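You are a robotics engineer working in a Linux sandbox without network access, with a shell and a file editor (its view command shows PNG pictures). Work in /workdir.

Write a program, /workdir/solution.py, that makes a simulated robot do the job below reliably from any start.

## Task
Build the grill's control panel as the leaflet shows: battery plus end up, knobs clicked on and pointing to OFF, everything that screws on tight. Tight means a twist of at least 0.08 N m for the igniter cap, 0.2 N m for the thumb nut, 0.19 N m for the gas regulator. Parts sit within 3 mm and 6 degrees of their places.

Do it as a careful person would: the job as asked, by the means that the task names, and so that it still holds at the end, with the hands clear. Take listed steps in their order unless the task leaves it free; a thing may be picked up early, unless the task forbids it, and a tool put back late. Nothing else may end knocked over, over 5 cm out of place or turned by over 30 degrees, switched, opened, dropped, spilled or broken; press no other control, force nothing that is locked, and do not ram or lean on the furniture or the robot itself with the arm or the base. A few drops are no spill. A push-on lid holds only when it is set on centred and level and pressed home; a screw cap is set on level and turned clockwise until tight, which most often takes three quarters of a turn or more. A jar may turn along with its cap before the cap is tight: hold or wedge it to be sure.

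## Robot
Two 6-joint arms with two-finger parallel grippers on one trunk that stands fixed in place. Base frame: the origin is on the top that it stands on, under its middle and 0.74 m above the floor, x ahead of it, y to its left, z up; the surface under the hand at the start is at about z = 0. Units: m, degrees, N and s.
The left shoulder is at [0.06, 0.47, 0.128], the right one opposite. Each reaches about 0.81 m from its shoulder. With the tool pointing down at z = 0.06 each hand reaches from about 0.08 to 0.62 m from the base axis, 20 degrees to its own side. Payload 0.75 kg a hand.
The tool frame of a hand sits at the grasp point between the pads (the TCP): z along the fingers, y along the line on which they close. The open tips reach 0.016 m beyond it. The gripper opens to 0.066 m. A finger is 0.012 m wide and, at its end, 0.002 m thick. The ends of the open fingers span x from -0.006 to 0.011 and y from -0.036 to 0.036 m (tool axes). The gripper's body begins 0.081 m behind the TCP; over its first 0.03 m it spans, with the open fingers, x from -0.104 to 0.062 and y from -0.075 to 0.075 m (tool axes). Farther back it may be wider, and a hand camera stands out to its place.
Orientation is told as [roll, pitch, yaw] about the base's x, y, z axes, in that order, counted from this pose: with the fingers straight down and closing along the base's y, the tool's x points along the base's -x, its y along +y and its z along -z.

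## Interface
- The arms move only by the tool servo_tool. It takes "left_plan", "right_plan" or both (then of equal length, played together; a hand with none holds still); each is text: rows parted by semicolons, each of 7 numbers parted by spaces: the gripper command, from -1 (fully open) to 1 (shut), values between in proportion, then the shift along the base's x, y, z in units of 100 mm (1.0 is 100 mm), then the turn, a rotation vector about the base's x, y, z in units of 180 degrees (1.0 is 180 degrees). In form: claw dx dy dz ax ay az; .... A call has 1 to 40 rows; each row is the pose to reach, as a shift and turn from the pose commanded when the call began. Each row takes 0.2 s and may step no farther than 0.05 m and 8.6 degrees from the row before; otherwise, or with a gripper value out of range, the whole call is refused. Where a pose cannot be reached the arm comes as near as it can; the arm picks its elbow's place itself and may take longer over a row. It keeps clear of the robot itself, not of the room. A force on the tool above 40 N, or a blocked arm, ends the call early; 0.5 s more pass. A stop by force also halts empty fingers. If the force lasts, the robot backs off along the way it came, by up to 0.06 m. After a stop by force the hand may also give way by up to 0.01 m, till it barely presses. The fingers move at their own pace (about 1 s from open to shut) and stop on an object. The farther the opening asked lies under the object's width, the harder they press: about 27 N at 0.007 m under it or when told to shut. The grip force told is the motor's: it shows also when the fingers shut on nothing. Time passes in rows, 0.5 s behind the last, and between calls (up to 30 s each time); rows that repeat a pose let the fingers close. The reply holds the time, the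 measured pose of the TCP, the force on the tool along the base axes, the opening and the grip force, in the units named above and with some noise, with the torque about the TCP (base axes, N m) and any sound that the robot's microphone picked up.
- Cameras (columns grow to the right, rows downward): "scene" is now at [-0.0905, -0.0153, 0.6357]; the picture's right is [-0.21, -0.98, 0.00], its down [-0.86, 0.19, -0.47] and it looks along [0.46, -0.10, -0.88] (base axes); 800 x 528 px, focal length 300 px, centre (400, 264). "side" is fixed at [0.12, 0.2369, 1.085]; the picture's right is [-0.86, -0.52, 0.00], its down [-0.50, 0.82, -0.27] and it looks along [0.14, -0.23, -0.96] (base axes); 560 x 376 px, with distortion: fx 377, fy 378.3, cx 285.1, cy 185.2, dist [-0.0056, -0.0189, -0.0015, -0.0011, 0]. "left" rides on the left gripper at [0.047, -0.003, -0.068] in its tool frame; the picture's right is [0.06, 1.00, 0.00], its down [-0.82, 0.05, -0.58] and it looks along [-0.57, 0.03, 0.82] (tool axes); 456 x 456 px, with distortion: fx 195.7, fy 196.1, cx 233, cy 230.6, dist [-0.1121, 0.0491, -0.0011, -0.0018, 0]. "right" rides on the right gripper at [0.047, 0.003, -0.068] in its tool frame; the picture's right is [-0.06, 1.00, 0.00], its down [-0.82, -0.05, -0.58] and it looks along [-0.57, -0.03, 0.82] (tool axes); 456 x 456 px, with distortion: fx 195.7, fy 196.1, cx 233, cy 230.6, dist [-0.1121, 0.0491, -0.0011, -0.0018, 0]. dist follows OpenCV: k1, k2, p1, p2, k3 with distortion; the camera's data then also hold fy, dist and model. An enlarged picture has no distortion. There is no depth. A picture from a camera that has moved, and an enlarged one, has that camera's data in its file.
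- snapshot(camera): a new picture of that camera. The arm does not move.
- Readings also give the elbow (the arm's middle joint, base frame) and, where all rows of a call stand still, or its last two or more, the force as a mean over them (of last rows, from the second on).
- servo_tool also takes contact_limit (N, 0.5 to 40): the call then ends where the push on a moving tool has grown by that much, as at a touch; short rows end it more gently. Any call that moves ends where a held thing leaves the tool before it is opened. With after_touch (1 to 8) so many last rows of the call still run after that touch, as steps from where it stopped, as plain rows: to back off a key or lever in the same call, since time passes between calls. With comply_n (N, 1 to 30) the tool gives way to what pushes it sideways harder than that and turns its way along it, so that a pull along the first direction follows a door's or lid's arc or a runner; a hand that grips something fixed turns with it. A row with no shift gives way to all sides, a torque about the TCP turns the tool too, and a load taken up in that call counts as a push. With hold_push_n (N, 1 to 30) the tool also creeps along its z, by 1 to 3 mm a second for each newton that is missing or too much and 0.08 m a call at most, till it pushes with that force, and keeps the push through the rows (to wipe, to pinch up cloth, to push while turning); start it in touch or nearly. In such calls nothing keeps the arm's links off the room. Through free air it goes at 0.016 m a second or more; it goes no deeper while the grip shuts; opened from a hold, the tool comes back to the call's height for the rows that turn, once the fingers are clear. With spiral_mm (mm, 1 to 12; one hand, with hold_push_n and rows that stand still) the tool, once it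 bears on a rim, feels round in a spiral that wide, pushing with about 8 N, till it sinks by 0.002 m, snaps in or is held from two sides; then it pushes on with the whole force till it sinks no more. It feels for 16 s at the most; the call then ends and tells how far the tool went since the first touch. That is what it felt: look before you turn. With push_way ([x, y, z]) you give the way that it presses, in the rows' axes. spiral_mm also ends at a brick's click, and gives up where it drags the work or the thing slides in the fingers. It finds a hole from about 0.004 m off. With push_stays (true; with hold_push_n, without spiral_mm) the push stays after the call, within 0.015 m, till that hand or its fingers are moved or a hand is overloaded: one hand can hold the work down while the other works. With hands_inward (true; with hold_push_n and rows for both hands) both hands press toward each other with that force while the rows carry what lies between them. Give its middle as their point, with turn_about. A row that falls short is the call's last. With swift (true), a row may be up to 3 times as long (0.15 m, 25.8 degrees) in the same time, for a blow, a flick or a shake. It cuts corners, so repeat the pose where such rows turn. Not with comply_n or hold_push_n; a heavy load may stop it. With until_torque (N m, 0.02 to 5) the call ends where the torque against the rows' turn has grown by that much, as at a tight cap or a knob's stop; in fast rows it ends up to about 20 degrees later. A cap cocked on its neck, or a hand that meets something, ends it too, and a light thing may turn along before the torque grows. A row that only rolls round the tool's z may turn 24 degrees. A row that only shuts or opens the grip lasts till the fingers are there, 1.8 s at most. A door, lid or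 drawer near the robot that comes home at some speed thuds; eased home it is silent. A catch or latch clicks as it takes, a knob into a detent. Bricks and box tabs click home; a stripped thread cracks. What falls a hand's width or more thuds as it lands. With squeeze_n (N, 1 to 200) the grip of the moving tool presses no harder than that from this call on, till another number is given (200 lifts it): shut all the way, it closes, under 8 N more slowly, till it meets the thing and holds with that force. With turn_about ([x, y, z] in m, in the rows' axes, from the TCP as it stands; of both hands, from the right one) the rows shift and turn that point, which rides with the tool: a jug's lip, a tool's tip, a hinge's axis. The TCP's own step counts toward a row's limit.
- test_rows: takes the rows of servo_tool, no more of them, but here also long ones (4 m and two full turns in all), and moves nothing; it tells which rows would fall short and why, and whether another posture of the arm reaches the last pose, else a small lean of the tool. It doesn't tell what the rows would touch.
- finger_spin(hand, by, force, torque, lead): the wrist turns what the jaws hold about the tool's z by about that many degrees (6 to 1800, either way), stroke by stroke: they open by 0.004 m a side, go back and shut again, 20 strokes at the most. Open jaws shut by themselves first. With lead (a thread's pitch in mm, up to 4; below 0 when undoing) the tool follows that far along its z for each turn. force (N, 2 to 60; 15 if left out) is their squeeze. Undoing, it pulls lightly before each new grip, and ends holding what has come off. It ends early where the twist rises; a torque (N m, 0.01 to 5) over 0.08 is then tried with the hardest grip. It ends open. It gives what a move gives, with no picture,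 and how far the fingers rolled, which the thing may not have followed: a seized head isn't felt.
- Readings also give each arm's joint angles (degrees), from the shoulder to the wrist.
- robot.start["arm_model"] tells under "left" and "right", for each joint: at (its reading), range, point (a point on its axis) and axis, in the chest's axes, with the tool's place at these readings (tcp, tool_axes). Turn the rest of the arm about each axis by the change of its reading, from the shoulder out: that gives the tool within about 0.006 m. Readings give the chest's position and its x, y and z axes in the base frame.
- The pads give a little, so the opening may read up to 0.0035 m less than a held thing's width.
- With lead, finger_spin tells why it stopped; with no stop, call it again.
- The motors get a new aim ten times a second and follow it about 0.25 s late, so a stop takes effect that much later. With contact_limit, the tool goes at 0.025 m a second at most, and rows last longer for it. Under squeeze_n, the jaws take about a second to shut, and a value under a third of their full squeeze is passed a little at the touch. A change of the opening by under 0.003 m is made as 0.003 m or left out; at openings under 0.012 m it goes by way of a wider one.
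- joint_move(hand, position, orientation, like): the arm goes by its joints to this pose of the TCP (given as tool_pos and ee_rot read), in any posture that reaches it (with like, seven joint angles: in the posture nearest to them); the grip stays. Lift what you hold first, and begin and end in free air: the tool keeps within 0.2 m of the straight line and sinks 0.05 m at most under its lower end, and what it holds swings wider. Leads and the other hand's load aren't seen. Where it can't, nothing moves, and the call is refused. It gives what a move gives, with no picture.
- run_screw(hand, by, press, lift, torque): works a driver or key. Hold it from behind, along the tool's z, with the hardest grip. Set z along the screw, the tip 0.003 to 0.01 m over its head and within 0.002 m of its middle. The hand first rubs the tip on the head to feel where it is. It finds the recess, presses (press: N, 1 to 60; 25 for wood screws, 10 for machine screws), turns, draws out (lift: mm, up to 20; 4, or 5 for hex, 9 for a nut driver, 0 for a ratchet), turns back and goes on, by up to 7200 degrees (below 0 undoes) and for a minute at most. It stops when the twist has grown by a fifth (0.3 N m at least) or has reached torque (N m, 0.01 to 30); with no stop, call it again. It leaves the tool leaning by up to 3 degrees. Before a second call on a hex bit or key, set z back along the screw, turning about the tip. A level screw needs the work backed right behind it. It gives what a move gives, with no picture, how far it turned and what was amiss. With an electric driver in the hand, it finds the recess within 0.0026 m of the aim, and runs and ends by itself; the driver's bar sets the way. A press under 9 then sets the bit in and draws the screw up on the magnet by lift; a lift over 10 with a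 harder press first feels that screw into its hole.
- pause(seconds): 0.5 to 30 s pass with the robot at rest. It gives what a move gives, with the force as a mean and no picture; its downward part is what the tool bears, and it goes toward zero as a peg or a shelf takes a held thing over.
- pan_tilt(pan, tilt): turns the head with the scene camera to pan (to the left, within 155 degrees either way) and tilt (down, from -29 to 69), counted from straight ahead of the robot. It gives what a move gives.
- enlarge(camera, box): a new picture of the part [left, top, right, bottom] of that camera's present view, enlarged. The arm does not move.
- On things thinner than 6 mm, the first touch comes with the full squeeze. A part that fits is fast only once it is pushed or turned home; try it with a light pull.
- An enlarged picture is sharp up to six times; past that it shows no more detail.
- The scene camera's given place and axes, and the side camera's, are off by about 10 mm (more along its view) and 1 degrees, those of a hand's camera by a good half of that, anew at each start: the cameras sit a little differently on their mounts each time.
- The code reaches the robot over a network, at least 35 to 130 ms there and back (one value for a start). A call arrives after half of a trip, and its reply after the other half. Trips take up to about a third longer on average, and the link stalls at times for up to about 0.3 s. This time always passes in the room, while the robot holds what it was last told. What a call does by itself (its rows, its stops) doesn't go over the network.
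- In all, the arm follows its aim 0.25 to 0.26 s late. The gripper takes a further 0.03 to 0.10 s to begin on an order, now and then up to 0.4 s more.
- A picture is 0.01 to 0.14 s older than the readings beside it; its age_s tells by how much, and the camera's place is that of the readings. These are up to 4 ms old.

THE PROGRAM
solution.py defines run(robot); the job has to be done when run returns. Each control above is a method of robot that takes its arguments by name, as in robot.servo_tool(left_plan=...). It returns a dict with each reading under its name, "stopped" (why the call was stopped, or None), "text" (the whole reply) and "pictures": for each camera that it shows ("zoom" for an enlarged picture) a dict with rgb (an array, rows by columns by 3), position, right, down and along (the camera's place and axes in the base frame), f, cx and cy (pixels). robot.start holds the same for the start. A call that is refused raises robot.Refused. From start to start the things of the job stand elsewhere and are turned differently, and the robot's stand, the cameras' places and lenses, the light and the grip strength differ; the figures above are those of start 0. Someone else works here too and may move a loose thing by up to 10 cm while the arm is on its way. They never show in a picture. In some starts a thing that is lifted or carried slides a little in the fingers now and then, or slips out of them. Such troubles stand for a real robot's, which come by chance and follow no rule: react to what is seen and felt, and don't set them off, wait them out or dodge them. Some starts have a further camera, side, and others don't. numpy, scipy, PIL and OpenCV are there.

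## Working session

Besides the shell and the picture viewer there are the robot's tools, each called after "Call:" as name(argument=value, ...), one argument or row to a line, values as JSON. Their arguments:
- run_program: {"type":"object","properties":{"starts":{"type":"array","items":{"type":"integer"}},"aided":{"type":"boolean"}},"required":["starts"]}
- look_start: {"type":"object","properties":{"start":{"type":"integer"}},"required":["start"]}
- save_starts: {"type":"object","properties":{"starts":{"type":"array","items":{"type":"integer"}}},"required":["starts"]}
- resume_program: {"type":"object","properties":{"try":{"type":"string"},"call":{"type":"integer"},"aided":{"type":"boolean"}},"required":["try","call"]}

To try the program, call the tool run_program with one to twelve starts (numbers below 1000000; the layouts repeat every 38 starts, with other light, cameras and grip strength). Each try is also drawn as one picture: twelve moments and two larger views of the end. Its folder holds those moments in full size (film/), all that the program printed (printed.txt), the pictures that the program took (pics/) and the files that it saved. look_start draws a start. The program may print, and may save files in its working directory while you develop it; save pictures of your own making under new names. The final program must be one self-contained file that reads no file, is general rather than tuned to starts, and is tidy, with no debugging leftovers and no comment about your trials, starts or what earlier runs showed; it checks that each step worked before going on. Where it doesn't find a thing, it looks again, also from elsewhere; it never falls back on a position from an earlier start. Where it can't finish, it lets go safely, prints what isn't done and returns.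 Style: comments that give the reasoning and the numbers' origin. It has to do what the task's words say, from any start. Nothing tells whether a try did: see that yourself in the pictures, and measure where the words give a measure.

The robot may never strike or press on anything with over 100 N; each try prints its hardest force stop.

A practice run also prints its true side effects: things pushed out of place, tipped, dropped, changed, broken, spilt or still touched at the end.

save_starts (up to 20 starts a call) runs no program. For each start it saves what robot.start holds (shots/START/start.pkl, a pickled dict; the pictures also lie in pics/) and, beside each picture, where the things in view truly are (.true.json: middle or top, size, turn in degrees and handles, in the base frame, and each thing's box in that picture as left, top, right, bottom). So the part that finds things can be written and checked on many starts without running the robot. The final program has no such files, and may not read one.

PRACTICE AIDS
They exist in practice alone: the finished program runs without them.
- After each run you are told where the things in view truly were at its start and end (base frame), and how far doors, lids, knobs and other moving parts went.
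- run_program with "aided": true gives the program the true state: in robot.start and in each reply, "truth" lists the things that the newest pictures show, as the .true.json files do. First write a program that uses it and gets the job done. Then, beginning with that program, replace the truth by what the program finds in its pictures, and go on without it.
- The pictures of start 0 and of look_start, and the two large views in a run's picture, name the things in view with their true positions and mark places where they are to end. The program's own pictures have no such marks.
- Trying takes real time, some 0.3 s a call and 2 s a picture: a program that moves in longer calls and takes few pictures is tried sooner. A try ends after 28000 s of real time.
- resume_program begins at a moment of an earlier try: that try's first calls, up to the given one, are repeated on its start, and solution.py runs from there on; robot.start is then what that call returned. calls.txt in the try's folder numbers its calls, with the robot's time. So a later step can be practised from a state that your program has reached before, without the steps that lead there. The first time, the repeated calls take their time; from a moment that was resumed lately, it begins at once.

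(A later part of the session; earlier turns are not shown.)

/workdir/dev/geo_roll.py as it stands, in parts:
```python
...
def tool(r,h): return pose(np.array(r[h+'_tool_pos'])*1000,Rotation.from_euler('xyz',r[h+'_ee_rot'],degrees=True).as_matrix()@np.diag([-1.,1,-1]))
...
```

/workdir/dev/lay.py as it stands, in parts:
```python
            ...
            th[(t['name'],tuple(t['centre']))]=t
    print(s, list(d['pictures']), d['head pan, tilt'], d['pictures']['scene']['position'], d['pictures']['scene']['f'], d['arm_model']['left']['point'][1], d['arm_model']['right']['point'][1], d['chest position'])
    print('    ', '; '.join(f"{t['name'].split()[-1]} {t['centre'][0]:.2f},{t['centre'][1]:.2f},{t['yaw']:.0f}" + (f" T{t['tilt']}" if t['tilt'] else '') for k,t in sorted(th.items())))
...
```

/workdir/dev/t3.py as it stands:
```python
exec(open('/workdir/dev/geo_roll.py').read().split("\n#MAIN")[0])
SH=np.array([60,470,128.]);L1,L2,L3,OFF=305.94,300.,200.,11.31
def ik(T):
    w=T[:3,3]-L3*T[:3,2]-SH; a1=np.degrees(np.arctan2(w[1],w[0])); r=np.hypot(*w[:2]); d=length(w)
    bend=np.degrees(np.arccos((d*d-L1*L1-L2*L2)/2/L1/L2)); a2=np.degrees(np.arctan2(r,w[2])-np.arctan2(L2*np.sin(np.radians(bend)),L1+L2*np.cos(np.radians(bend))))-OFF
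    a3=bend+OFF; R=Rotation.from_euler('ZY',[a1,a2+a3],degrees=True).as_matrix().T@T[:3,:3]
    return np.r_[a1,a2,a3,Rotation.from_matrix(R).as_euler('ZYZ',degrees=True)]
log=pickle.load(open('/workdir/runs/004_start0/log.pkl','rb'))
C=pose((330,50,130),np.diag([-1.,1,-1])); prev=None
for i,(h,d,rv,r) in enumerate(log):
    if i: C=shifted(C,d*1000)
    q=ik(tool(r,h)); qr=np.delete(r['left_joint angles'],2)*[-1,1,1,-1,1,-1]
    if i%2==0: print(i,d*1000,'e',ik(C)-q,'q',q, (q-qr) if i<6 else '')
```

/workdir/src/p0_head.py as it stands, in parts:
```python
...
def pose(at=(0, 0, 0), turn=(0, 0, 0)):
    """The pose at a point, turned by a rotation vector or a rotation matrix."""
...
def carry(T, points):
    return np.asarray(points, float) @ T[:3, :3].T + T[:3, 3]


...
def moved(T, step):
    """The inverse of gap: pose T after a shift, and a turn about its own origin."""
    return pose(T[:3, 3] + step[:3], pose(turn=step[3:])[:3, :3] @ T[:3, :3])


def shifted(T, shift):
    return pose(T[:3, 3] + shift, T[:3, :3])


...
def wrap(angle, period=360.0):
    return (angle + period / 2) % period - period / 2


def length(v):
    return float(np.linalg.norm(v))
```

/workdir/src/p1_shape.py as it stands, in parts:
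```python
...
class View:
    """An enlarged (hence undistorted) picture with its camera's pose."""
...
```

View /workdir/dev/v2.png

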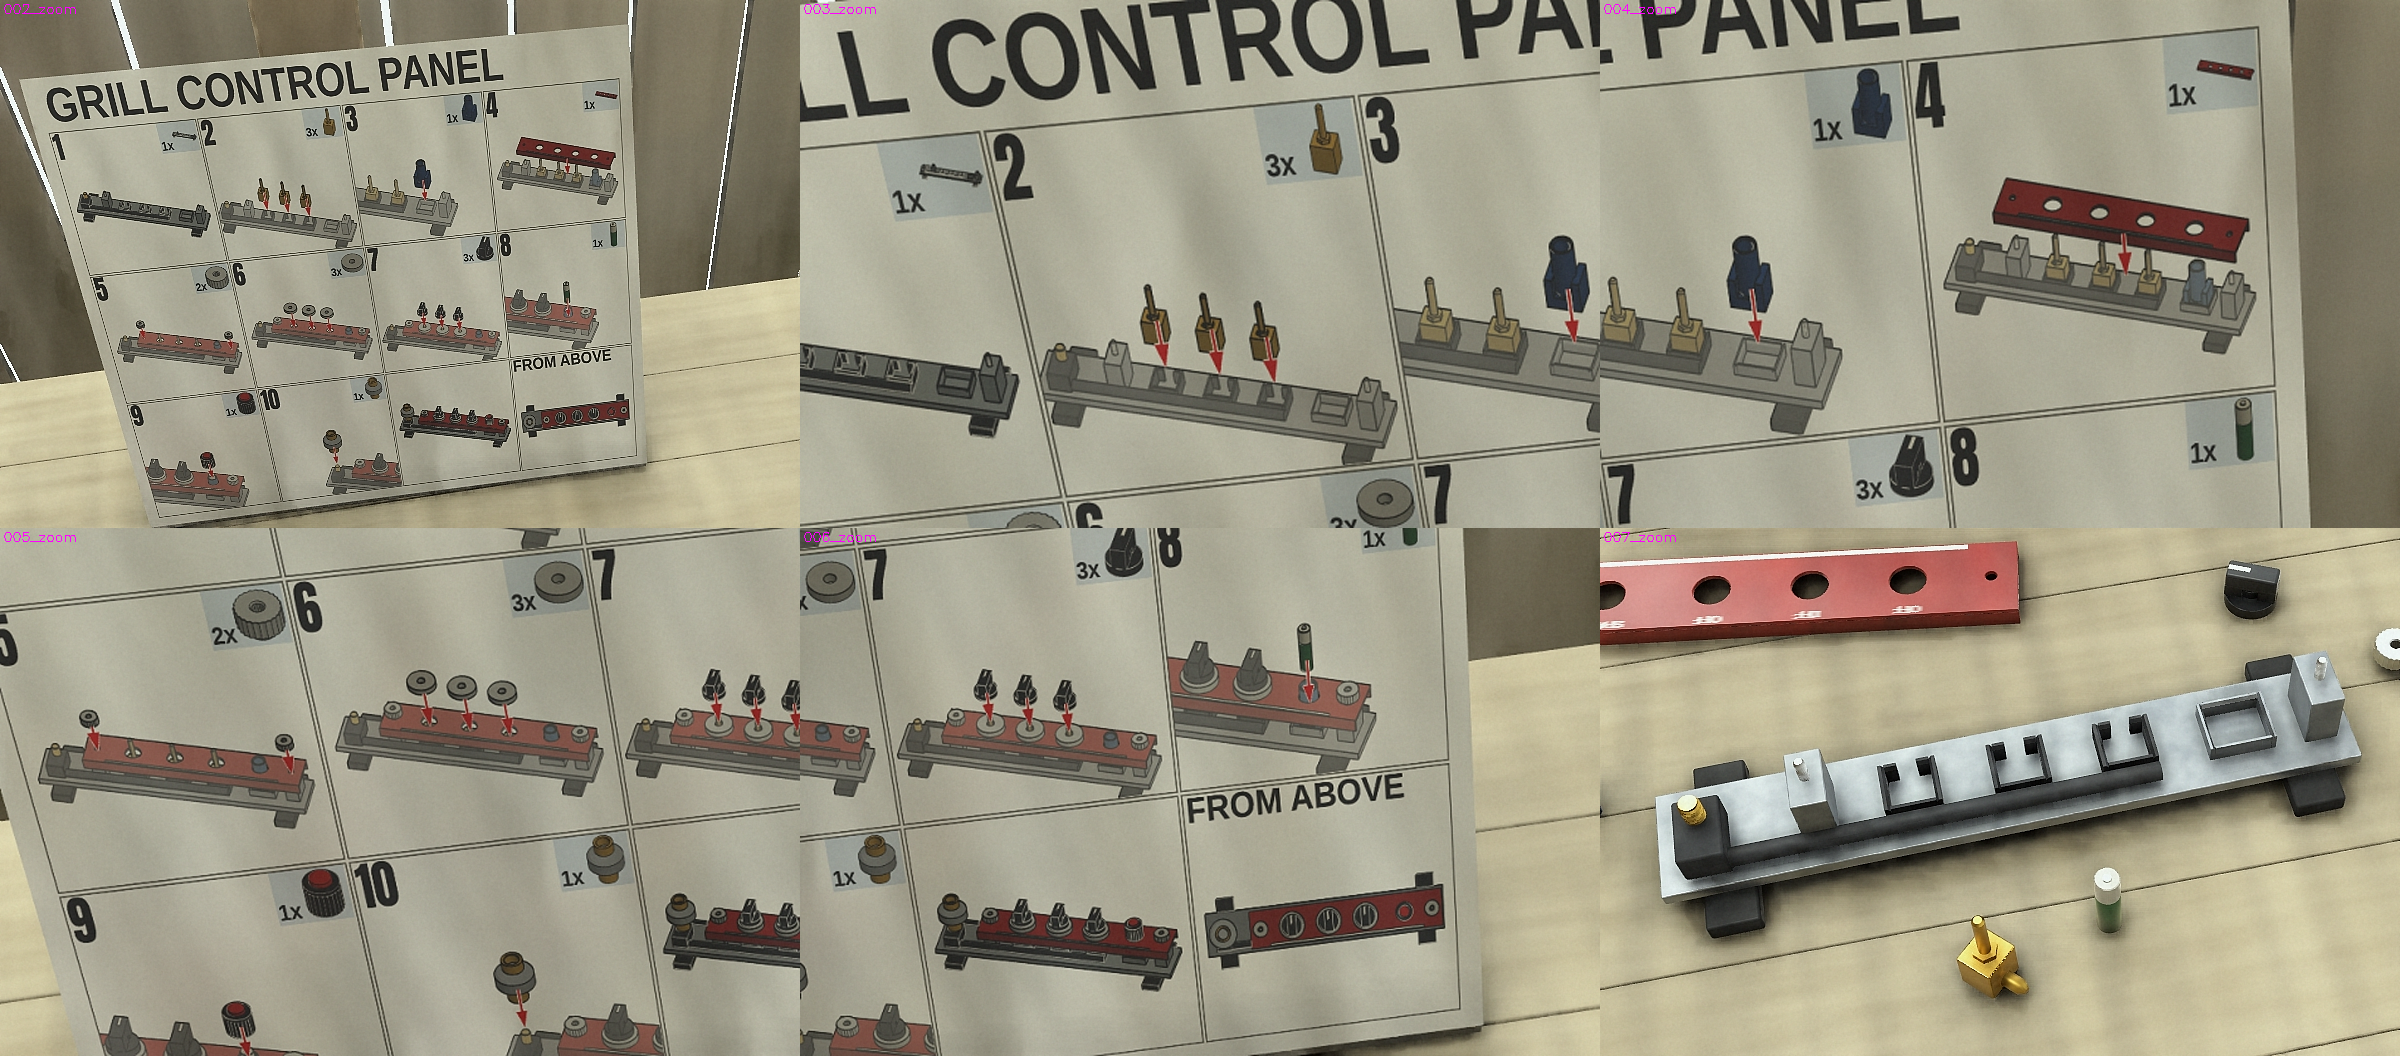

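View /workdir/dev/v.png

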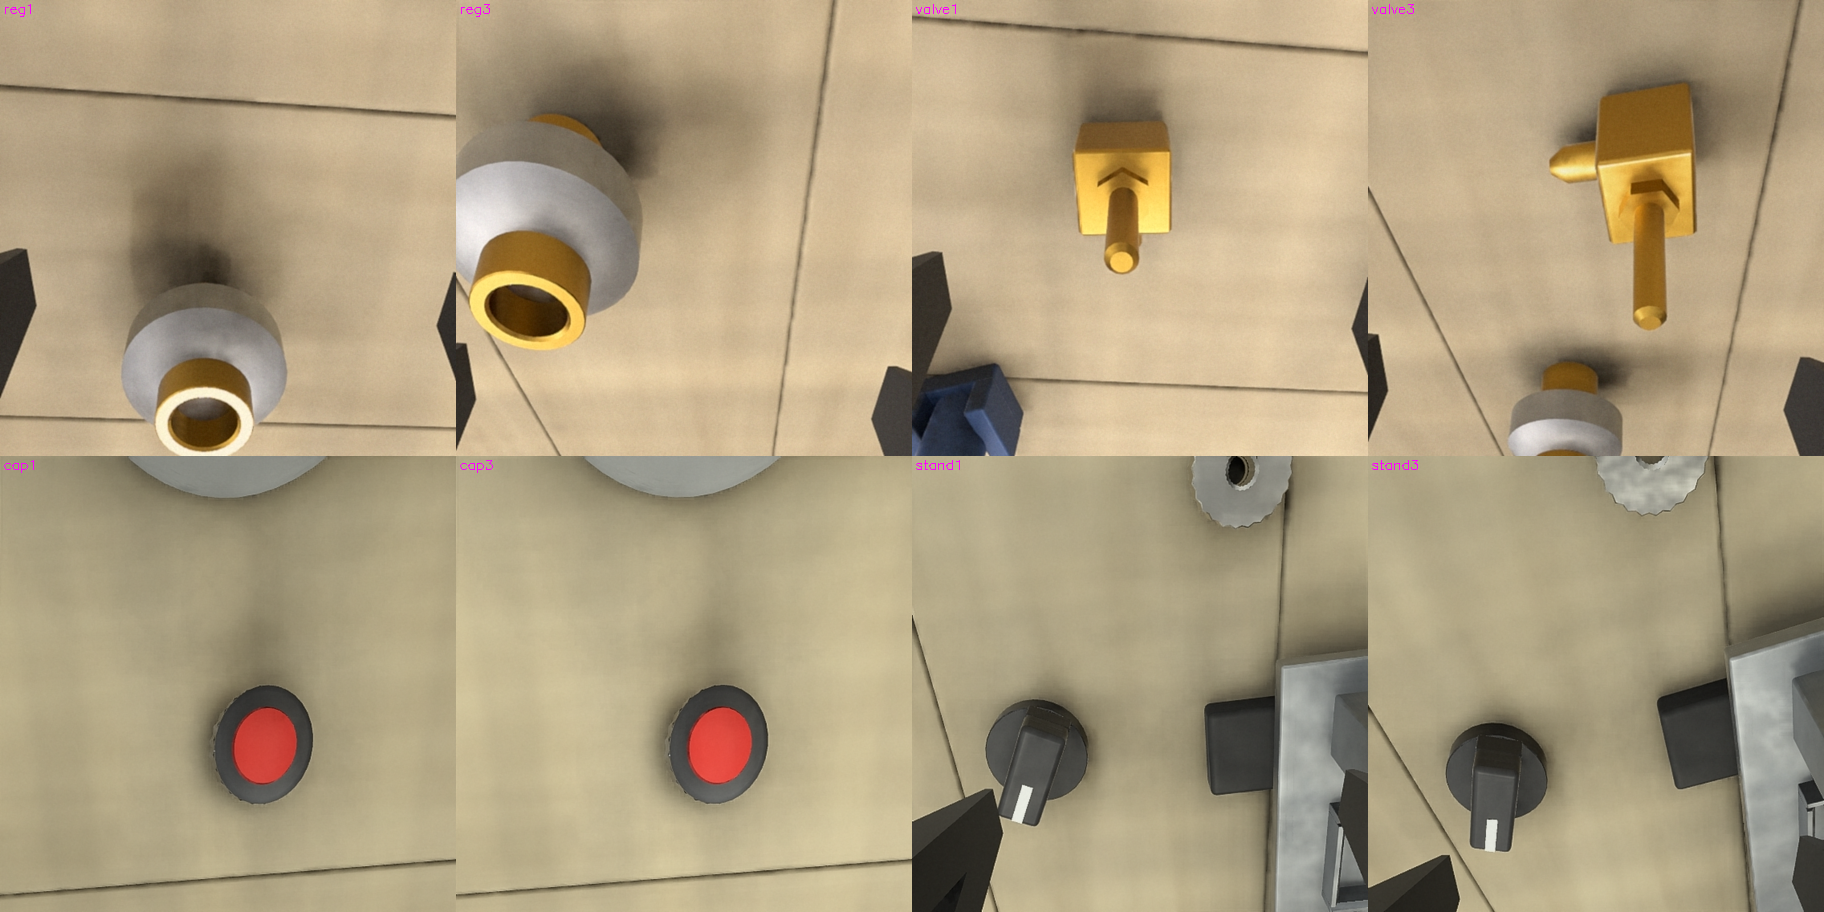

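```bash
cd /workdir; cat > dev/t4.py <<'E'
exec(open('/workdir/dev/t3.py').read().split("log=pickle")[0])
def fk(q):
    R=Rotation.from_euler('ZY',[q[0],q[1]+q[2]],degrees=True).as_matrix()
    up=Rotation.from_euler('ZY',[q[0],q[1]+OFF],degrees=True).as_matrix()[:,2]
    Rt=R@Rotation.from_euler('ZYZ',q[3:],degrees=True).as_matrix()
    return pose(SH+L1*up+L2*R[:,2]+L3*Rt[:,2],Rt)
def jac(q): return np.array([gap(fk(q),fk(q+d))/.01 for d in np.eye(6)*.01]).T
log=pickle.load(open('/workdir/runs/004_start0/log.pkl','rb'))
C=pose((330,50,130),np.diag([-1.,1,-1])); E=[];Tq=[]
for i,(h,d,rv,r) in enumerate(log):
    if i: C=shifted(C,d*1000)
    q=ik(tool(r,h)); J=jac(q); J[:3]*=57.3/1000
    F=r.get('left_mean force',r['left_ft_force'])
    E.append(ik(C)-q); Tq.append(J.T@np.r_[F,r['left_torque']])
E=np.array(E);Tq=np.array(Tq); print(len(E))
for j in range(6):
    a=np.polyfit(E[:,j],Tq[:,j],1); print(j,a,'res deg',np.std((Tq[:,j]-a[1])/a[0]-E[:,j]).round(3),'range',E[:,j].min().round(2),E[:,j].max().round(2))
E
python3 dev/t4.py
```

```text
79
0 [-0.6  -0.07] res deg 0.352 range -0.26 0.28
1 [0.37 0.38] res deg 2.237 range -0.76 1.35
2 [-4.54 -4.72] res deg 0.2 range -1.82 -0.24
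3 [ 0.5  -0.03] res deg 0.191 range -0.06 0.08
4 [ 5.06 -2.29] res deg 0.19 range -0.11 0.83
5 [-0.07  0.02] res deg 0.286 range -0.06 0.58
```

```bash
cd /workdir; python3 -c "
import pickle
s=pickle.load(open('shots/0/start.pkl','rb'))
for k,p in s['pictures'].items(): print(k,{a:b for a,b in p.items() if a!='rgb'})
pics,log=pickle.load(open('runs/005_start38/data.pkl','rb'))
for i in (1,-1): print({a:b for a,b in pics[i].items() if a not in('rgb','r')})
print({k:v for k,v in pics[1]['r'].items() if k not in('text','truth')}); print(pics[1]['r']['truth'][:2])
"; cat runs/005_start38/calls.txt | head -5
```

```text
scene {'position': array([-0.0905, -0.0153,  0.6357]), 'right': array([-0.215 , -0.9766,  0.    ]), 'down': array([-0.8635,  0.1901, -0.4672]), 'along': array([ 0.4563, -0.1005, -0.8841]), 'f': 300.0, 'cx': 400.0, 'cy': 264.0, 'age_s': 0.033}
right {'position': array([ 0.2601, -0.2808,  0.3963]), 'right': array([ 0.0574,  0.9983, -0.0081]), 'down': array([ 0.8229, -0.0427,  0.5666]), 'along': array([ 0.5653, -0.0392, -0.8239]), 'f': 195.7, 'cx': 233.0, 'cy': 230.6, 'fy': 196.1, 'dist': array([-0.1121,  0.0491, -0.0011, -0.0018,  0.    ]), 'model': 'radial', 'age_s': 0.049}
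left {'position': array([0.3018, 0.0486, 0.2903]), 'right': array([-0.053 ,  0.9985,  0.0166]), 'down': array([0.8229, 0.0342, 0.567 ]), 'along': array([ 0.5657,  0.0437, -0.8235]), 'f': 195.7, 'cx': 233.0, 'cy': 230.6, 'fy': 196.1, 'dist': array([-0.1121,  0.0491, -0.0011, -0.0018,  0.    ]), 'model': 'radial', 'age_s': 0.033}
side {'position': array([0.12  , 0.2369, 1.085 ]), 'right': array([-0.8553, -0.5181,  0.    ]), 'down': array([-0.4993,  0.8243, -0.2669]), 'along': array([ 0.1383, -0.2283, -0.9637]), 'f': 377.0, 'cx': 285.1, 'cy': 185.2, 'fy': 378.3, 'dist': array([-0.0056, -0.0189, -0.0015, -0.0011,  0.    ]), 'model': 'radial', 'age_s': 0.099}
{'position': array([0.2839, 0.3921, 0.1623]), 'right': array([-5.900e-02,  9.982e-01, -5.000e-04]), 'down': array([0.8158, 0.0485, 0.5763]), 'along': array([ 0.5754,  0.0336, -0.8172]), 'f': 549.6, 'cx': 214.3, 'cy': 612.9, 'age_s': 0.05, 'tag': 'reg0', 'cam': 'left', 'box': [np.float64(161.61713648321143), np.float64(24.618848278606038), np.float64(311.6171364832114), np.float64(174.61884827860604)]}
{'position': array([-0.0845, -0.0026,  0.6399]), 'right': array([-0.0349, -0.9994,  0.    ]), 'down': array([-0.8563,  0.0299, -0.5157]), 'along': array([ 0.5154, -0.018 , -0.8568]), 'f': 2255.8, 'cx': 949.0, 'cy': 684.0, 'age_s': 0.03, 'tag': 'span', 'cam': 'scene', 'box': [242, 150, 375, 238]}
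{'stopped': None, 'time_s': 5.0, 'left_tool_pos': [0.3312, 0.3952, 0.0939], 'left_ee_rot': [0.0, -0.2, 0.0], 'left_ft_force': [0.9, 0.3, 3.4], 'left_torque': [0.02, 0.19, 0.02], 'left_width': 0.066, 'left_finger_force': 0.1, 'left_joint angles': [15.5, -8.3, 0.0, 126.1, -0.1, 62.1, 15.5], 'left_elbow': [0.075, 0.466, 0.4328], 'right_tool_pos': [0.3609, -0.3554, 0.2725], 'right_ee_rot': [-0.4, 0.6, 0.1], 'right_ft_force': [1.8, 0.3, 1.5], 'right_torque': [-0.04, 0.12, -0.01], 'right_width': 0.066, 'right_finger_force': 0.0, 'right_joint angles': [20.9, -6.2, 0.0, 88.6, -0.1, 98.3, 20.7], 'right_elbow': [0.0849, -0.4598, 0.433], "left joints allow a turn about the tool's z of": [190.0, -160.0], 'chest position': [-0.0001, -0.0001, 0.1281], 'chest axes': [[1.0, 0.0, 0.0], [0.0, 1.0, 0.0], [0.0, 0.0, 1.0]], 'head pan, tilt': [-2.0, 59.0]}
1 2.7 s servo_tool
2 4.0 s servo_tool
3 5.0 s servo_tool
4 5.1 s snapshot
5 5.2 s enlargeTraceback (most recent call last):
  File "<string>", line 7, in <module>
    print({k:v for k,v in pics[1]['r'].items() if k not in('text','truth')}); print(pics[1]['r']['truth'][:2])
                                                                                    ~~~~~~~~~~~~^^^^^^^^^
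KeyError: 'truth'
```

```bash
cd /workdir; cat > src/p3_arm.py <<'E'


# ---------------------------------------------------------------------------------------------
# The arms
# ---------------------------------------------------------------------------------------------

# Link lengths and the forward set of the elbow, from the joints' places in robot.start["arm_model"].
UPPER_ARM, FOREARM, WRIST_TO_TCP, ELBOW_SET = 305.94, 300.0, 200.0, 11.31
FINGERS_DOWN = np.diag([-1.0, 1.0, -1.0])
OPEN = 66.0


def euler(order, angles):
    return Rotation.from_euler(order, angles, degrees=True).as_matrix()


def camera_of(picture):
    u, _, v = np.linalg.svd(np.array([picture[key] for key in ("right", "down", "along")], float).T)
    return pose(1000 * np.asarray(picture["position"]), u @ v)


def enlarge(robot, name, lens, camera, points, border):
    """An enlarged picture that just holds the points, for a camera at the given pose."""
    p = carry(inv(camera), points)
    flat = np.clip(p[:, :2] / np.maximum(p[:, 2:], 1.0), -1.6, 1.6)
    k1, k2 = lens.get("dist", (0.0, 0.0))[:2]
    r2 = np.square(flat).sum(1, keepdims=True)
    pixels = flat * (1 + k1 * r2 + k2 * r2 * r2) * lens["f"] + (lens["cx"], lens["cy"])
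    size = np.array(lens["rgb"].shape[1::-1], float)
    low, high = np.clip(pixels.min(0), 0, size), np.clip(pixels.max(0), 0, size)
    half = size / 2 * np.clip(((high - low) / size).max() + border, 1 / 6, 1)
    middle = np.clip((low + high) / 2, half, size - half)
    box = [int(round(edge)) for edge in (*(middle - half), *(middle + half))]
    return robot.enlarge(camera=name, box=box)["pictures"]["zoom"]


class Arm:
    """One arm. It is steered in joint angles, since both of its faults are the joints':
    each lags behind its command by its friction, and each reads off by a fixed angle."""

    def __init__(self, robot, side):
        self.robot, self.side = robot, side
        start = robot.start
        self.shoulder = 1000 * (np.array(start["chest position"]) + start["arm_model"][side]["point"][1])
        # The waist meets the robot's body at 77 degrees inward and 65 outward (test_rows tells);
        # at 11.3 the elbow is straight. The other limits are those of arm_model.
        inward = -1 if side == "left" else 1
        waist = sorted((76.5 * inward, -64.0 * inward))
        self.low = np.array([waist[0], -104, 15, -175, 12, -175], float)
        self.high = np.array([waist[1], 70, 178, 175, 126, 175], float)
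        self.play = np.array([0.18, 0.8, 0.5, 0.15, 0.25, 0.22])   # how far friction lets each joint lag
        self.lag = np.zeros(6)                                      # command minus reading
        self.error = np.zeros(6)                                    # true angle minus reading
        self.claw = -1.0
        self.take(start)
        self.lens = start["pictures"][side]
        self.told_mount = inv(self.place(self.read)) @ camera_of(self.lens)
        self.mount = self.told_mount

    # Kinematics. Both work on one pose or on a stack of them.

    def place(self, q):
        q = np.asarray(q, float)
        fore = euler("ZY", np.stack([q[..., 0], q[..., 1] + q[..., 2]], -1))
        upper = euler("ZY", np.stack([q[..., 0], q[..., 1] + ELBOW_SET], -1))
        T = np.zeros(q.shape[:-1] + (4, 4))
        T[..., :3, :3], T[..., 3, 3] = fore @ euler("ZYZ", q[..., 3:]), 1
        T[..., :3, 3] = (self.shoulder + UPPER_ARM * upper[..., 2] + FOREARM * fore[..., 2]
                         + WRIST_TO_TCP * T[..., :3, 2])
        return T

    def joints(self, T):
        """Joint angles for a tool pose; out of reach, the elbow comes out straight."""
        wrist = T[..., :3, 3] - WRIST_TO_TCP * T[..., :3, 2] - self.shoulder
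        bend = np.arccos(np.clip(((wrist ** 2).sum(-1) - UPPER_ARM ** 2 - FOREARM ** 2)
                                 / (2 * UPPER_ARM * FOREARM), -1, 1))
        waist = np.arctan2(wrist[..., 1], wrist[..., 0])
        lean = (np.arctan2(np.hypot(wrist[..., 0], wrist[..., 1]), wrist[..., 2])
                - np.arctan2(FOREARM * np.sin(bend), UPPER_ARM + FOREARM * np.cos(bend)))
        R = np.swapaxes(euler("ZY", np.degrees(np.stack([waist, lean + bend], -1))), -1, -2) @ T[..., :3, :3]
        q = [waist, lean, bend, np.arctan2(R[..., 1, 2], R[..., 0, 2]),
             np.arccos(np.clip(R[..., 2, 2], -1, 1)), np.arctan2(R[..., 2, 1], -R[..., 2, 0])]
        return np.degrees(np.stack(q, -1)) + (0, -ELBOW_SET, ELBOW_SET, 0, 0, 0)

    def readings_for(self, T):
        return self.joints(T) - self.error

    @property
    def tool(self):
        """Where the tool truly is, as far as is known."""
        return self.place(self.read + self.error)

    def take(self, reply):
        turn = euler("xyz", reply[self.side + "_ee_rot"]) @ FINGERS_DOWN
        self.read = self.joints(pose(1000 * np.array(reply[self.side + "_tool_pos"]), turn))
        self.width = 1000 * reply[self.side + "_width"]
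        self.squeeze = reply[self.side + "_finger_force"]
        self.reply = reply

    # Motion

    def send(self, aims, **options):
        """Commands the tool through the aims, one to a row, from the present command."""
        for first in range(0, len(aims), 40):
            rows, before = aims[first:first + 40], self.place(self.read + self.lag)
            steps = [gap(before, aim) / np.repeat((100, 180), 3) for aim in rows]
            plan = ";".join(" ".join(f"{value:.5f}" for value in (self.claw, *step)) for step in steps)
            self.take(self.robot.servo_tool(**{self.side + "_plan": plan}, **options))
            self.lag = wrap(self.joints(rows[-1]) - self.read)
            if self.reply["stopped"] or any("out of reach" in key for key in self.reply):
                self.lag = np.zeros(6)
                return False
        return True

    def follow(self, path, stride=45.0, pressing=False, **options):
        """Runs along finely spaced joint readings, each command led by the joint's lag."""
        steps = np.diff(np.vstack([self.read, path]), axis=0)
        lag, lags = self.lag, []
        for step in steps:
            lag = np.clip(lag + 15 * step, np.minimum(-self.play, lag), np.maximum(self.play, lag))
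            lags.append(lag)
        aims = [self.place(self.read + self.lag), *self.place(path + np.array(lags))]
        moves = np.array([gap(a, b) for a, b in zip(aims, aims[1:])])
        # Rows of at most the stride and 8 degrees, shorter towards both ends so that nothing jerks.
        cost = np.r_[0, np.cumsum(np.maximum(np.linalg.norm(moves[:, :3], axis=1) / stride,
                                             np.linalg.norm(moves[:, 3:], axis=1) / 8.0))]
        ramp = [0.5, cost[-1] - 0.5, cost[-1] - 0.12] if cost[-1] > 1.2 else [0.0]
        marks = np.r_[np.linspace(ramp[0], ramp[min(1, len(ramp) - 1)], int(max(cost[-1] - 1, 0)) + 2), ramp[2:]]
        marks = np.unique(np.r_[marks[marks > 0], min(cost[-1], 0.9), cost[-1]] if cost[-1] <= 1.2
                          else np.r_[marks, cost[-1]])
        rows = []
        for at in np.interp(marks, cost, np.arange(len(cost))):
            index = min(int(at), len(moves) - 1)
            rows.append(moved(aims[index], moves[index] * (at - index)))
        before = self.read
        done = self.send(rows, **options)
        if done and not pressing:
            # A joint that ran to the end lags by just its play, whatever was reckoned before.
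            ran = (np.abs(self.read - before) > 0.3) & (np.abs(lag) >= 0.99 * self.play)
            self.lag = np.where(ran, np.sign(lag) * self.play, np.clip(self.lag, -2 * self.play, 2 * self.play))
        return done

    def line_to(self, T):
        step = gap(self.tool, T)
        count = int(max(length(step[:3]) / 4, length(step[3:]) / 1.5)) + 1
        return self.readings_for(np.array([moved(self.tool, step * (k + 1) / count) for k in range(count)]))

    def go(self, T, within=None, **options):
        """Moves in a straight line; with a tolerance (mm), corrects until the readings agree."""
        done = self.follow(self.line_to(T), **options)
        for _ in range(4 if within and done else 0):
            miss = gap(self.tool, T)
            if length(miss[:2]) < within and abs(miss[2]) < 2 * within and length(miss[3:]) < 0.8:
                break
            self.follow(self.line_to(T))
        return done

    def sweep_to(self, T):
        """The way by the joints, which keeps inside their limits, lifted where it would sag."""
        goal = self.readings_for(T)
        share = np.linspace(0, 1, int(np.abs(goal - self.read).max() / 1.0) + 3)[1:]
        path = self.read + share[:, None] * (goal - self.read)
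        poses = self.place(path + self.error)
        poses[:, 2, 3] = self.tool[2, 3] + share * (T[2, 3] - self.tool[2, 3])
        level = self.readings_for(poses)
        fits = ((level > self.low) & (level < self.high)).all()
        return level if fits else path

    def grip(self, width, **options):
        self.claw = float(np.clip(1 - 2 * width / OPEN, -1, 1))
        self.send([self.place(self.read + self.lag)] * 2, **options)

    # The hand's camera

    def look(self, points, border=0.1):
        picture = enlarge(self.robot, self.side, self.lens, self.tool @ self.mount, points, border)
        read = self.joints(camera_of(picture) @ inv(self.told_mount))
        self.lag, self.read = self.lag - wrap(read - self.read), read
        return View(picture, self.tool @ self.mount)
E
cat > dev/build.py <<'E'
# usage: build.py [experiment.py]  -> solution.py
import sys,glob
src=''.join(open(f).read() for f in sorted(glob.glob('/workdir/src/p*.py')))
for f in sys.argv[1:]: src+='\n\n'+open(f).read()
open('/workdir/solution.py','w').write(src); compile(src,'solution.py','exec'); print(len(src.splitlines()),'lines')
E
cat > dev/e_cal.py <<'E'
import pickle
def down(at,yaw=0,tilt=0,side=0): return pose(at,euler('ZYX',[yaw,tilt,side])@FINGERS_DOWN)
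def run(robot):
    arms=[Arm(robot,s) for s in('left','right')]; pics=[]; log=[]; rng=np.random.default_rng(1)
    tr=robot.start['truth']; m=[t for t in tr if t['name']=='gas manifold'][0]
    M=pose((m['centre'][0]*1000,m['centre'][1]*1000,0),(0,0,m['yaw']))
    corners=carry(M,list(itertools.product((-205,205),(-55,55),(0,70))))
    def keep(a,v,tag): pics.append(dict(tag=tag,side=a.side,view=dict(rgb=v.rgb,f=v.f,cx=v.centre[0]+.5,cy=v.centre[1]+.5),read=a.read.copy(),lag=a.lag.copy(),mount=a.told_mount,width=a.width))
    for a in arms: a.follow(a.sweep_to(down((300,a.shoulder[1]*.9,220))))
    for a in arms:
        s=np.sign(a.shoulder[1])
        for w in (33,50,66):
            a.grip(w); keep(a,a.look(carry(a.tool,[(15,-45,16),(15,45,16),(-10,45,-25),(-10,-45,-25)]),.05),f'fing{w}')
        n=0; home=a.tool
        poses=[]
        while len(poses)<16:
            at=np.array([rng.uniform(80,450),s*rng.uniform(-30,450),rng.uniform(110,200)])
            T=down(at,rng.uniform(-180,180),rng.uniform(-35,35),rng.uniform(-10,10)); q=a.joints(T)
            if not((q>a.low+2)&(q<a.high-2)).all() or np.hypot(*(at-a.shoulder)[:2])<220: continue
            if carry(T,(-104,0,-81))[2]<110 or carry(T,(70,0,-70))[2]<110: continue
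            p=carry(inv(T@a.mount),carry(M,[(x,0,30) for x in range(-200,201,40)]))
            if ((p[:,2]>60)&(abs(p[:,0]/p[:,2])<1)&(p[:,1]/p[:,2]>-1)&(p[:,1]/p[:,2]<.1)).sum()<7: continue
            poses.append(T)
        poses.sort(key=lambda T:a.joints(T)[5])
        for k,T in enumerate(poses):
            a.follow(a.sweep_to(T)); log.append(('sweep',a.side,a.readings_for(T)-a.read,gap(a.tool,T)))
            keep(a,a.look(corners,.05),f'man{k}')
        T0=down((310,s*40,130),-s*20); a.follow(a.sweep_to(T0))
        for k in range(10):
            T=shifted(T0,rng.normal(size=3)*3)
            for it in range(4):
                b=a.read.copy(); want=a.readings_for(T)-b; l0=a.lag.copy(); a.go(T); log.append(('small',a.side,it,want,a.read-b,l0,gap(a.tool,T)))
        if s>0:
            robot.pan_tilt(pan=20,tilt=42)
            for yaw,tilt in((0,0),(110,0),(-70,0),(20,40)):
                T=down((300,150,170),yaw,tilt); a.follow(a.sweep_to(T))
                sc=robot.snapshot(camera='scene')['pictures']['scene']
                z=enlarge(robot,'scene',sc,camera_of(sc),carry(T,list(itertools.product((-110,80),(-80,80),(20,-200)))),0)
                pics.append(dict(tag=f'hand{yaw}',view=z,tool=a.tool))
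        a.follow(a.sweep_to(home))
    pickle.dump((pics,log,M),open('data.pkl','wb'))
E
python3 dev/build.py dev/e_cal.py
```

```text
567 lines
```

Call:
run_program(
  starts=[0,1,2,3],
  aided=true,
)

```text
start 0: the program ran to its end; ended at 187 s after 175 calls; force stops 0; side effects: none; picture: runs/010_start0/film.png
truly, at the start (base frame, m): gas manifold middle [0.334, -0.022, 0.036], turned -88.0 degrees; gas valve middle [0.107, 0.174, 0.031], turned -41.0 degrees; knob bezel middle [0.062, 0.322, 0.007], turned -112.0 degrees; gas valve middle [0.218, 0.005, 0.031], turned 135.0 degrees; knob bezel middle [0.258, -0.274, 0.007], turned 110.0 degrees; gas valve middle [0.296, 0.287, 0.031], turned -85.0 degrees; knob bezel middle [0.128, -0.364, 0.007], turned 174.0 degrees; spark igniter middle [0.379, 0.234, 0.026], turned 108.0 degrees; igniter battery middle [0.239, -0.059, 0.025], turned 58.0 degrees; front panel middle [0.515, 0.11, 0.007], turned 82.0 degrees; burner knob middle [0.451, -0.195, 0.013], turned -26.0 degrees; burner knob middle [0.473, -0.383, 0.013], turned -172.0 degrees; burner knob middle [0.311, -0.393, 0.013], turned 17.0 degrees; thumb nut middle [0.385, -0.269, 0.008], turned 143.0 degrees; thumb nut middle [0.381, -0.533, 0.008], turned 136.0 degrees; igniter cap middle [0.108, 0.005, 0.015], turned -161.0 degrees
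truly, at the end (base frame, m): gas manifold middle [0.334, -0.022, 0.036], turned -88.0 degrees; gas valve middle [0.107, 0.174, 0.031], turned -41.0 degrees; knob bezel middle [0.062, 0.322, 0.007], turned -112.0 degrees; gas valve middle [0.218, 0.005, 0.031], turned 135.0 degrees; knob bezel middle [0.258, -0.274, 0.007], turned 110.0 degrees; gas valve middle [0.296, 0.287, 0.031], turned -85.0 degrees; knob bezel middle [0.128, -0.363, 0.007], turned 174.0 degrees; spark igniter middle [0.379, 0.234, 0.026], turned 108.0 degrees; igniter battery middle [0.239, -0.059, 0.025], turned 58.0 degrees; front panel middle [0.515, 0.11, 0.007], turned 82.0 degrees; burner knob middle [0.451, -0.195, 0.013], turned -26.0 degrees; burner knob middle [0.473, -0.383, 0.013], turned -172.0 degrees; burner knob middle [0.311, -0.393, 0.013], turned 17.0 degrees; thumb nut middle [0.385, -0.269, 0.008], turned 143.0 degrees; thumb nut middle [0.381, -0.533, 0.008], turned 136.0 degrees; igniter cap middle [0.108, 0.005, 0.015], turned -161.0 degrees

start 1: the program ran to its end; ended at 190 s after 175 calls; force stops 0; side effects: none; picture: runs/010_start1/film.png
truly, at the start (base frame, m): gas manifold middle [0.333, -0.084, 0.036], turned -92.0 degrees; gas valve middle [0.248, 0.221, 0.031], turned -92.0 degrees; knob bezel middle [0.266, 0.383, 0.007], turned 21.0 degrees; gas valve middle [0.486, 0.2, 0.031], turned -30.0 degrees; knob bezel middle [0.378, 0.167, 0.007], turned 20.0 degrees; gas valve middle [0.223, 0.131, 0.031], turned -148.0 degrees; knob bezel middle [0.084, -0.059, 0.007], turned -33.0 degrees; spark igniter middle [0.106, 0.194, 0.026], turned -73.0 degrees; igniter battery middle [0.184, -0.09, 0.025], turned -98.0 degrees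; front panel middle [0.462, -0.027, 0.007], turned -89.0 degrees; burner knob middle [0.31, -0.396, 0.013], turned 44.0 degrees; burner knob middle [0.475, -0.429, 0.013], turned -109.0 degrees; burner knob middle [0.259, -0.456, 0.013], turned -9.0 degrees; thumb nut middle [0.538, -0.078, 0.008], turned -33.0 degrees; thumb nut middle [0.16, 0.006, 0.008], turned -49.0 degrees; igniter cap middle [0.175, -0.342, 0.015], turned -43.0 degrees
truly, at the end (base frame, m): gas manifold middle [0.333, -0.084, 0.036], turned -92.0 degrees; gas valve middle [0.248, 0.221, 0.031], turned -92.0 degrees; knob bezel middle [0.266, 0.383, 0.007], turned 21.0 degrees; gas valve middle [0.486, 0.2, 0.031], turned -30.0 degrees; knob bezel middle [0.378, 0.167, 0.007], turned 20.0 degrees; gas valve middle [0.223, 0.131, 0.031], turned -148.0 degrees; knob bezel middle [0.084, -0.059, 0.007], turned -33.0 degrees; spark igniter middle [0.106, 0.194, 0.026], turned -73.0 degrees; igniter battery middle [0.184, -0.09, 0.025], turned -98.0 degrees; front panel middle [0.462, -0.027, 0.007], turned -89.0 degrees; burner knob middle [0.31, -0.396, 0.013], turned 44.0 degrees; burner knob middle [0.475, -0.429, 0.013], turned -109.0 degrees; burner knob middle [0.259, -0.456, 0.013], turned -9.0 degrees; thumb nut middle [0.538, -0.078, 0.008], turned -33.0 degrees; thumb nut middle [0.16, 0.006, 0.008], turned -49.0 degrees; igniter cap middle [0.175, -0.342, 0.015], turned -43.0 degrees

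start 2: the program ran to its end; ended at 186 s after 175 calls; force stops 0; side effects: none; picture: runs/010_start2/film.png
truly, at the start (base frame, m): gas manifold middle [0.325, -0.086, 0.036], turned -91.0 degrees; gas valve middle [0.078, 0.336, 0.031], turned 116.0 degrees; knob bezel middle [0.096, -0.022, 0.007], turned 15.0 degrees; gas valve middle [0.161, 0.149, 0.031], turned 119.0 degrees; knob bezel middle [0.232, 0.199, 0.007], turned -96.0 degrees; gas valve middle [0.523, 0.284, 0.031], turned 3.0 degrees; knob bezel middle [0.446, 0.171, 0.007], turned 143.0 degrees; spark igniter middle [0.297, 0.41, 0.026], turned -59.0 degrees; igniter battery middle [0.216, -0.348, 0.025], turned -132.0 degrees; front panel middle [0.473, -0.08, 0.007], turned -90.0 degrees; burner knob middle [0.215, -0.115, 0.013], turned 35.0 degrees; burner knob middle [0.149, -0.203, 0.013], turned -117.0 degrees; burner knob middle [0.284, -0.453, 0.013], turned 72.0 degrees; thumb nut middle [0.093, -0.254, 0.008], turned 114.0 degrees; thumb nut middle [0.202, 0.007, 0.008], turned 78.0 degrees; igniter cap middle [0.461, -0.408, 0.015], turned -48.0 degrees
truly, at the end (base frame, m): gas manifold middle [0.325, -0.086, 0.036], turned -91.0 degrees; gas valve middle [0.078, 0.336, 0.031], turned 116.0 degrees; knob bezel middle [0.096, -0.022, 0.007], turned 15.0 degrees; gas valve middle [0.161, 0.149, 0.031], turned 119.0 degrees; knob bezel middle [0.232, 0.199, 0.007], turned -96.0 degrees; gas valve middle [0.523, 0.284, 0.031], turned 3.0 degrees; knob bezel middle [0.446, 0.171, 0.007], turned 143.0 degrees; spark igniter middle [0.297, 0.41, 0.026], turned -59.0 degrees; igniter battery middle [0.216, -0.348, 0.025], turned -132.0 degrees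; front panel middle [0.473, -0.08, 0.007], turned -90.0 degrees; burner knob middle [0.215, -0.115, 0.013], turned 35.0 degrees; burner knob middle [0.149, -0.203, 0.013], turned -117.0 degrees; burner knob middle [0.284, -0.453, 0.013], turned 72.0 degrees; thumb nut middle [0.093, -0.254, 0.008], turned 114.0 degrees; thumb nut middle [0.202, 0.007, 0.008], turned 78.0 degrees; igniter cap middle [0.461, -0.408, 0.015], turned -48.0 degrees

start 3: the program ran to its end; ended at 177 s after 175 calls; force stops 0; side effects: none; picture: runs/010_start3/film.png
truly, at the start (base frame, m): gas manifold middle [0.356, 0.017, 0.036], turned -92.0 degrees; gas valve middle [0.462, 0.356, 0.031], turned -64.0 degrees; knob bezel middle [0.195, 0.364, 0.007], turned -90.0 degrees; gas valve middle [0.253, 0.406, 0.031], turned 177.0 degrees; knob bezel middle [0.194, -0.053, 0.007], turned -28.0 degrees; gas valve middle [0.198, 0.529, 0.031], turned -8.0 degrees; knob bezel middle [0.184, 0.035, 0.007], turned -104.0 degrees; spark igniter middle [0.367, 0.265, 0.026], turned 153.0 degrees; igniter battery middle [0.287, -0.251, 0.025], turned 104.0 degrees; front panel middle [0.519, -0.158, 0.007], turned -87.0 degrees; burner knob middle [0.096, -0.24, 0.013], turned 3.0 degrees; burner knob middle [0.329, -0.308, 0.013], turned -169.0 degrees; burner knob middle [0.217, -0.199, 0.013], turned 52.0 degrees; thumb nut middle [0.451, -0.125, 0.008], turned -169.0 degrees; thumb nut middle [0.295, -0.428, 0.008], turned 138.0 degrees; igniter cap middle [0.228, -0.267, 0.015], turned 134.0 degrees
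truly, at the end (base frame, m): gas manifold middle [0.356, 0.017, 0.036], turned -92.0 degrees; gas valve middle [0.462, 0.356, 0.031], turned -64.0 degrees; knob bezel middle [0.195, 0.364, 0.007], turned -90.0 degrees; gas valve middle [0.253, 0.406, 0.031], turned 177.0 degrees; knob bezel middle [0.194, -0.053, 0.007], turned -28.0 degrees; gas valve middle [0.198, 0.529, 0.031], turned -8.0 degrees; knob bezel middle [0.184, 0.035, 0.007], turned -104.0 degrees; spark igniter middle [0.367, 0.265, 0.026], turned 153.0 degrees; igniter battery middle [0.287, -0.251, 0.025], turned 104.0 degrees; front panel middle [0.519, -0.158, 0.007], turned -87.0 degrees; burner knob middle [0.096, -0.24, 0.013], turned 3.0 degrees; burner knob middle [0.329, -0.308, 0.013], turned -169.0 degrees; burner knob middle [0.217, -0.199, 0.013], turned 52.0 degrees; thumb nut middle [0.451, -0.125, 0.008], turned -169.0 degrees; thumb nut middle [0.295, -0.428, 0.008], turned 138.0 degrees; igniter cap middle [0.228, -0.267, 0.015], turned 134.0 degrees
```

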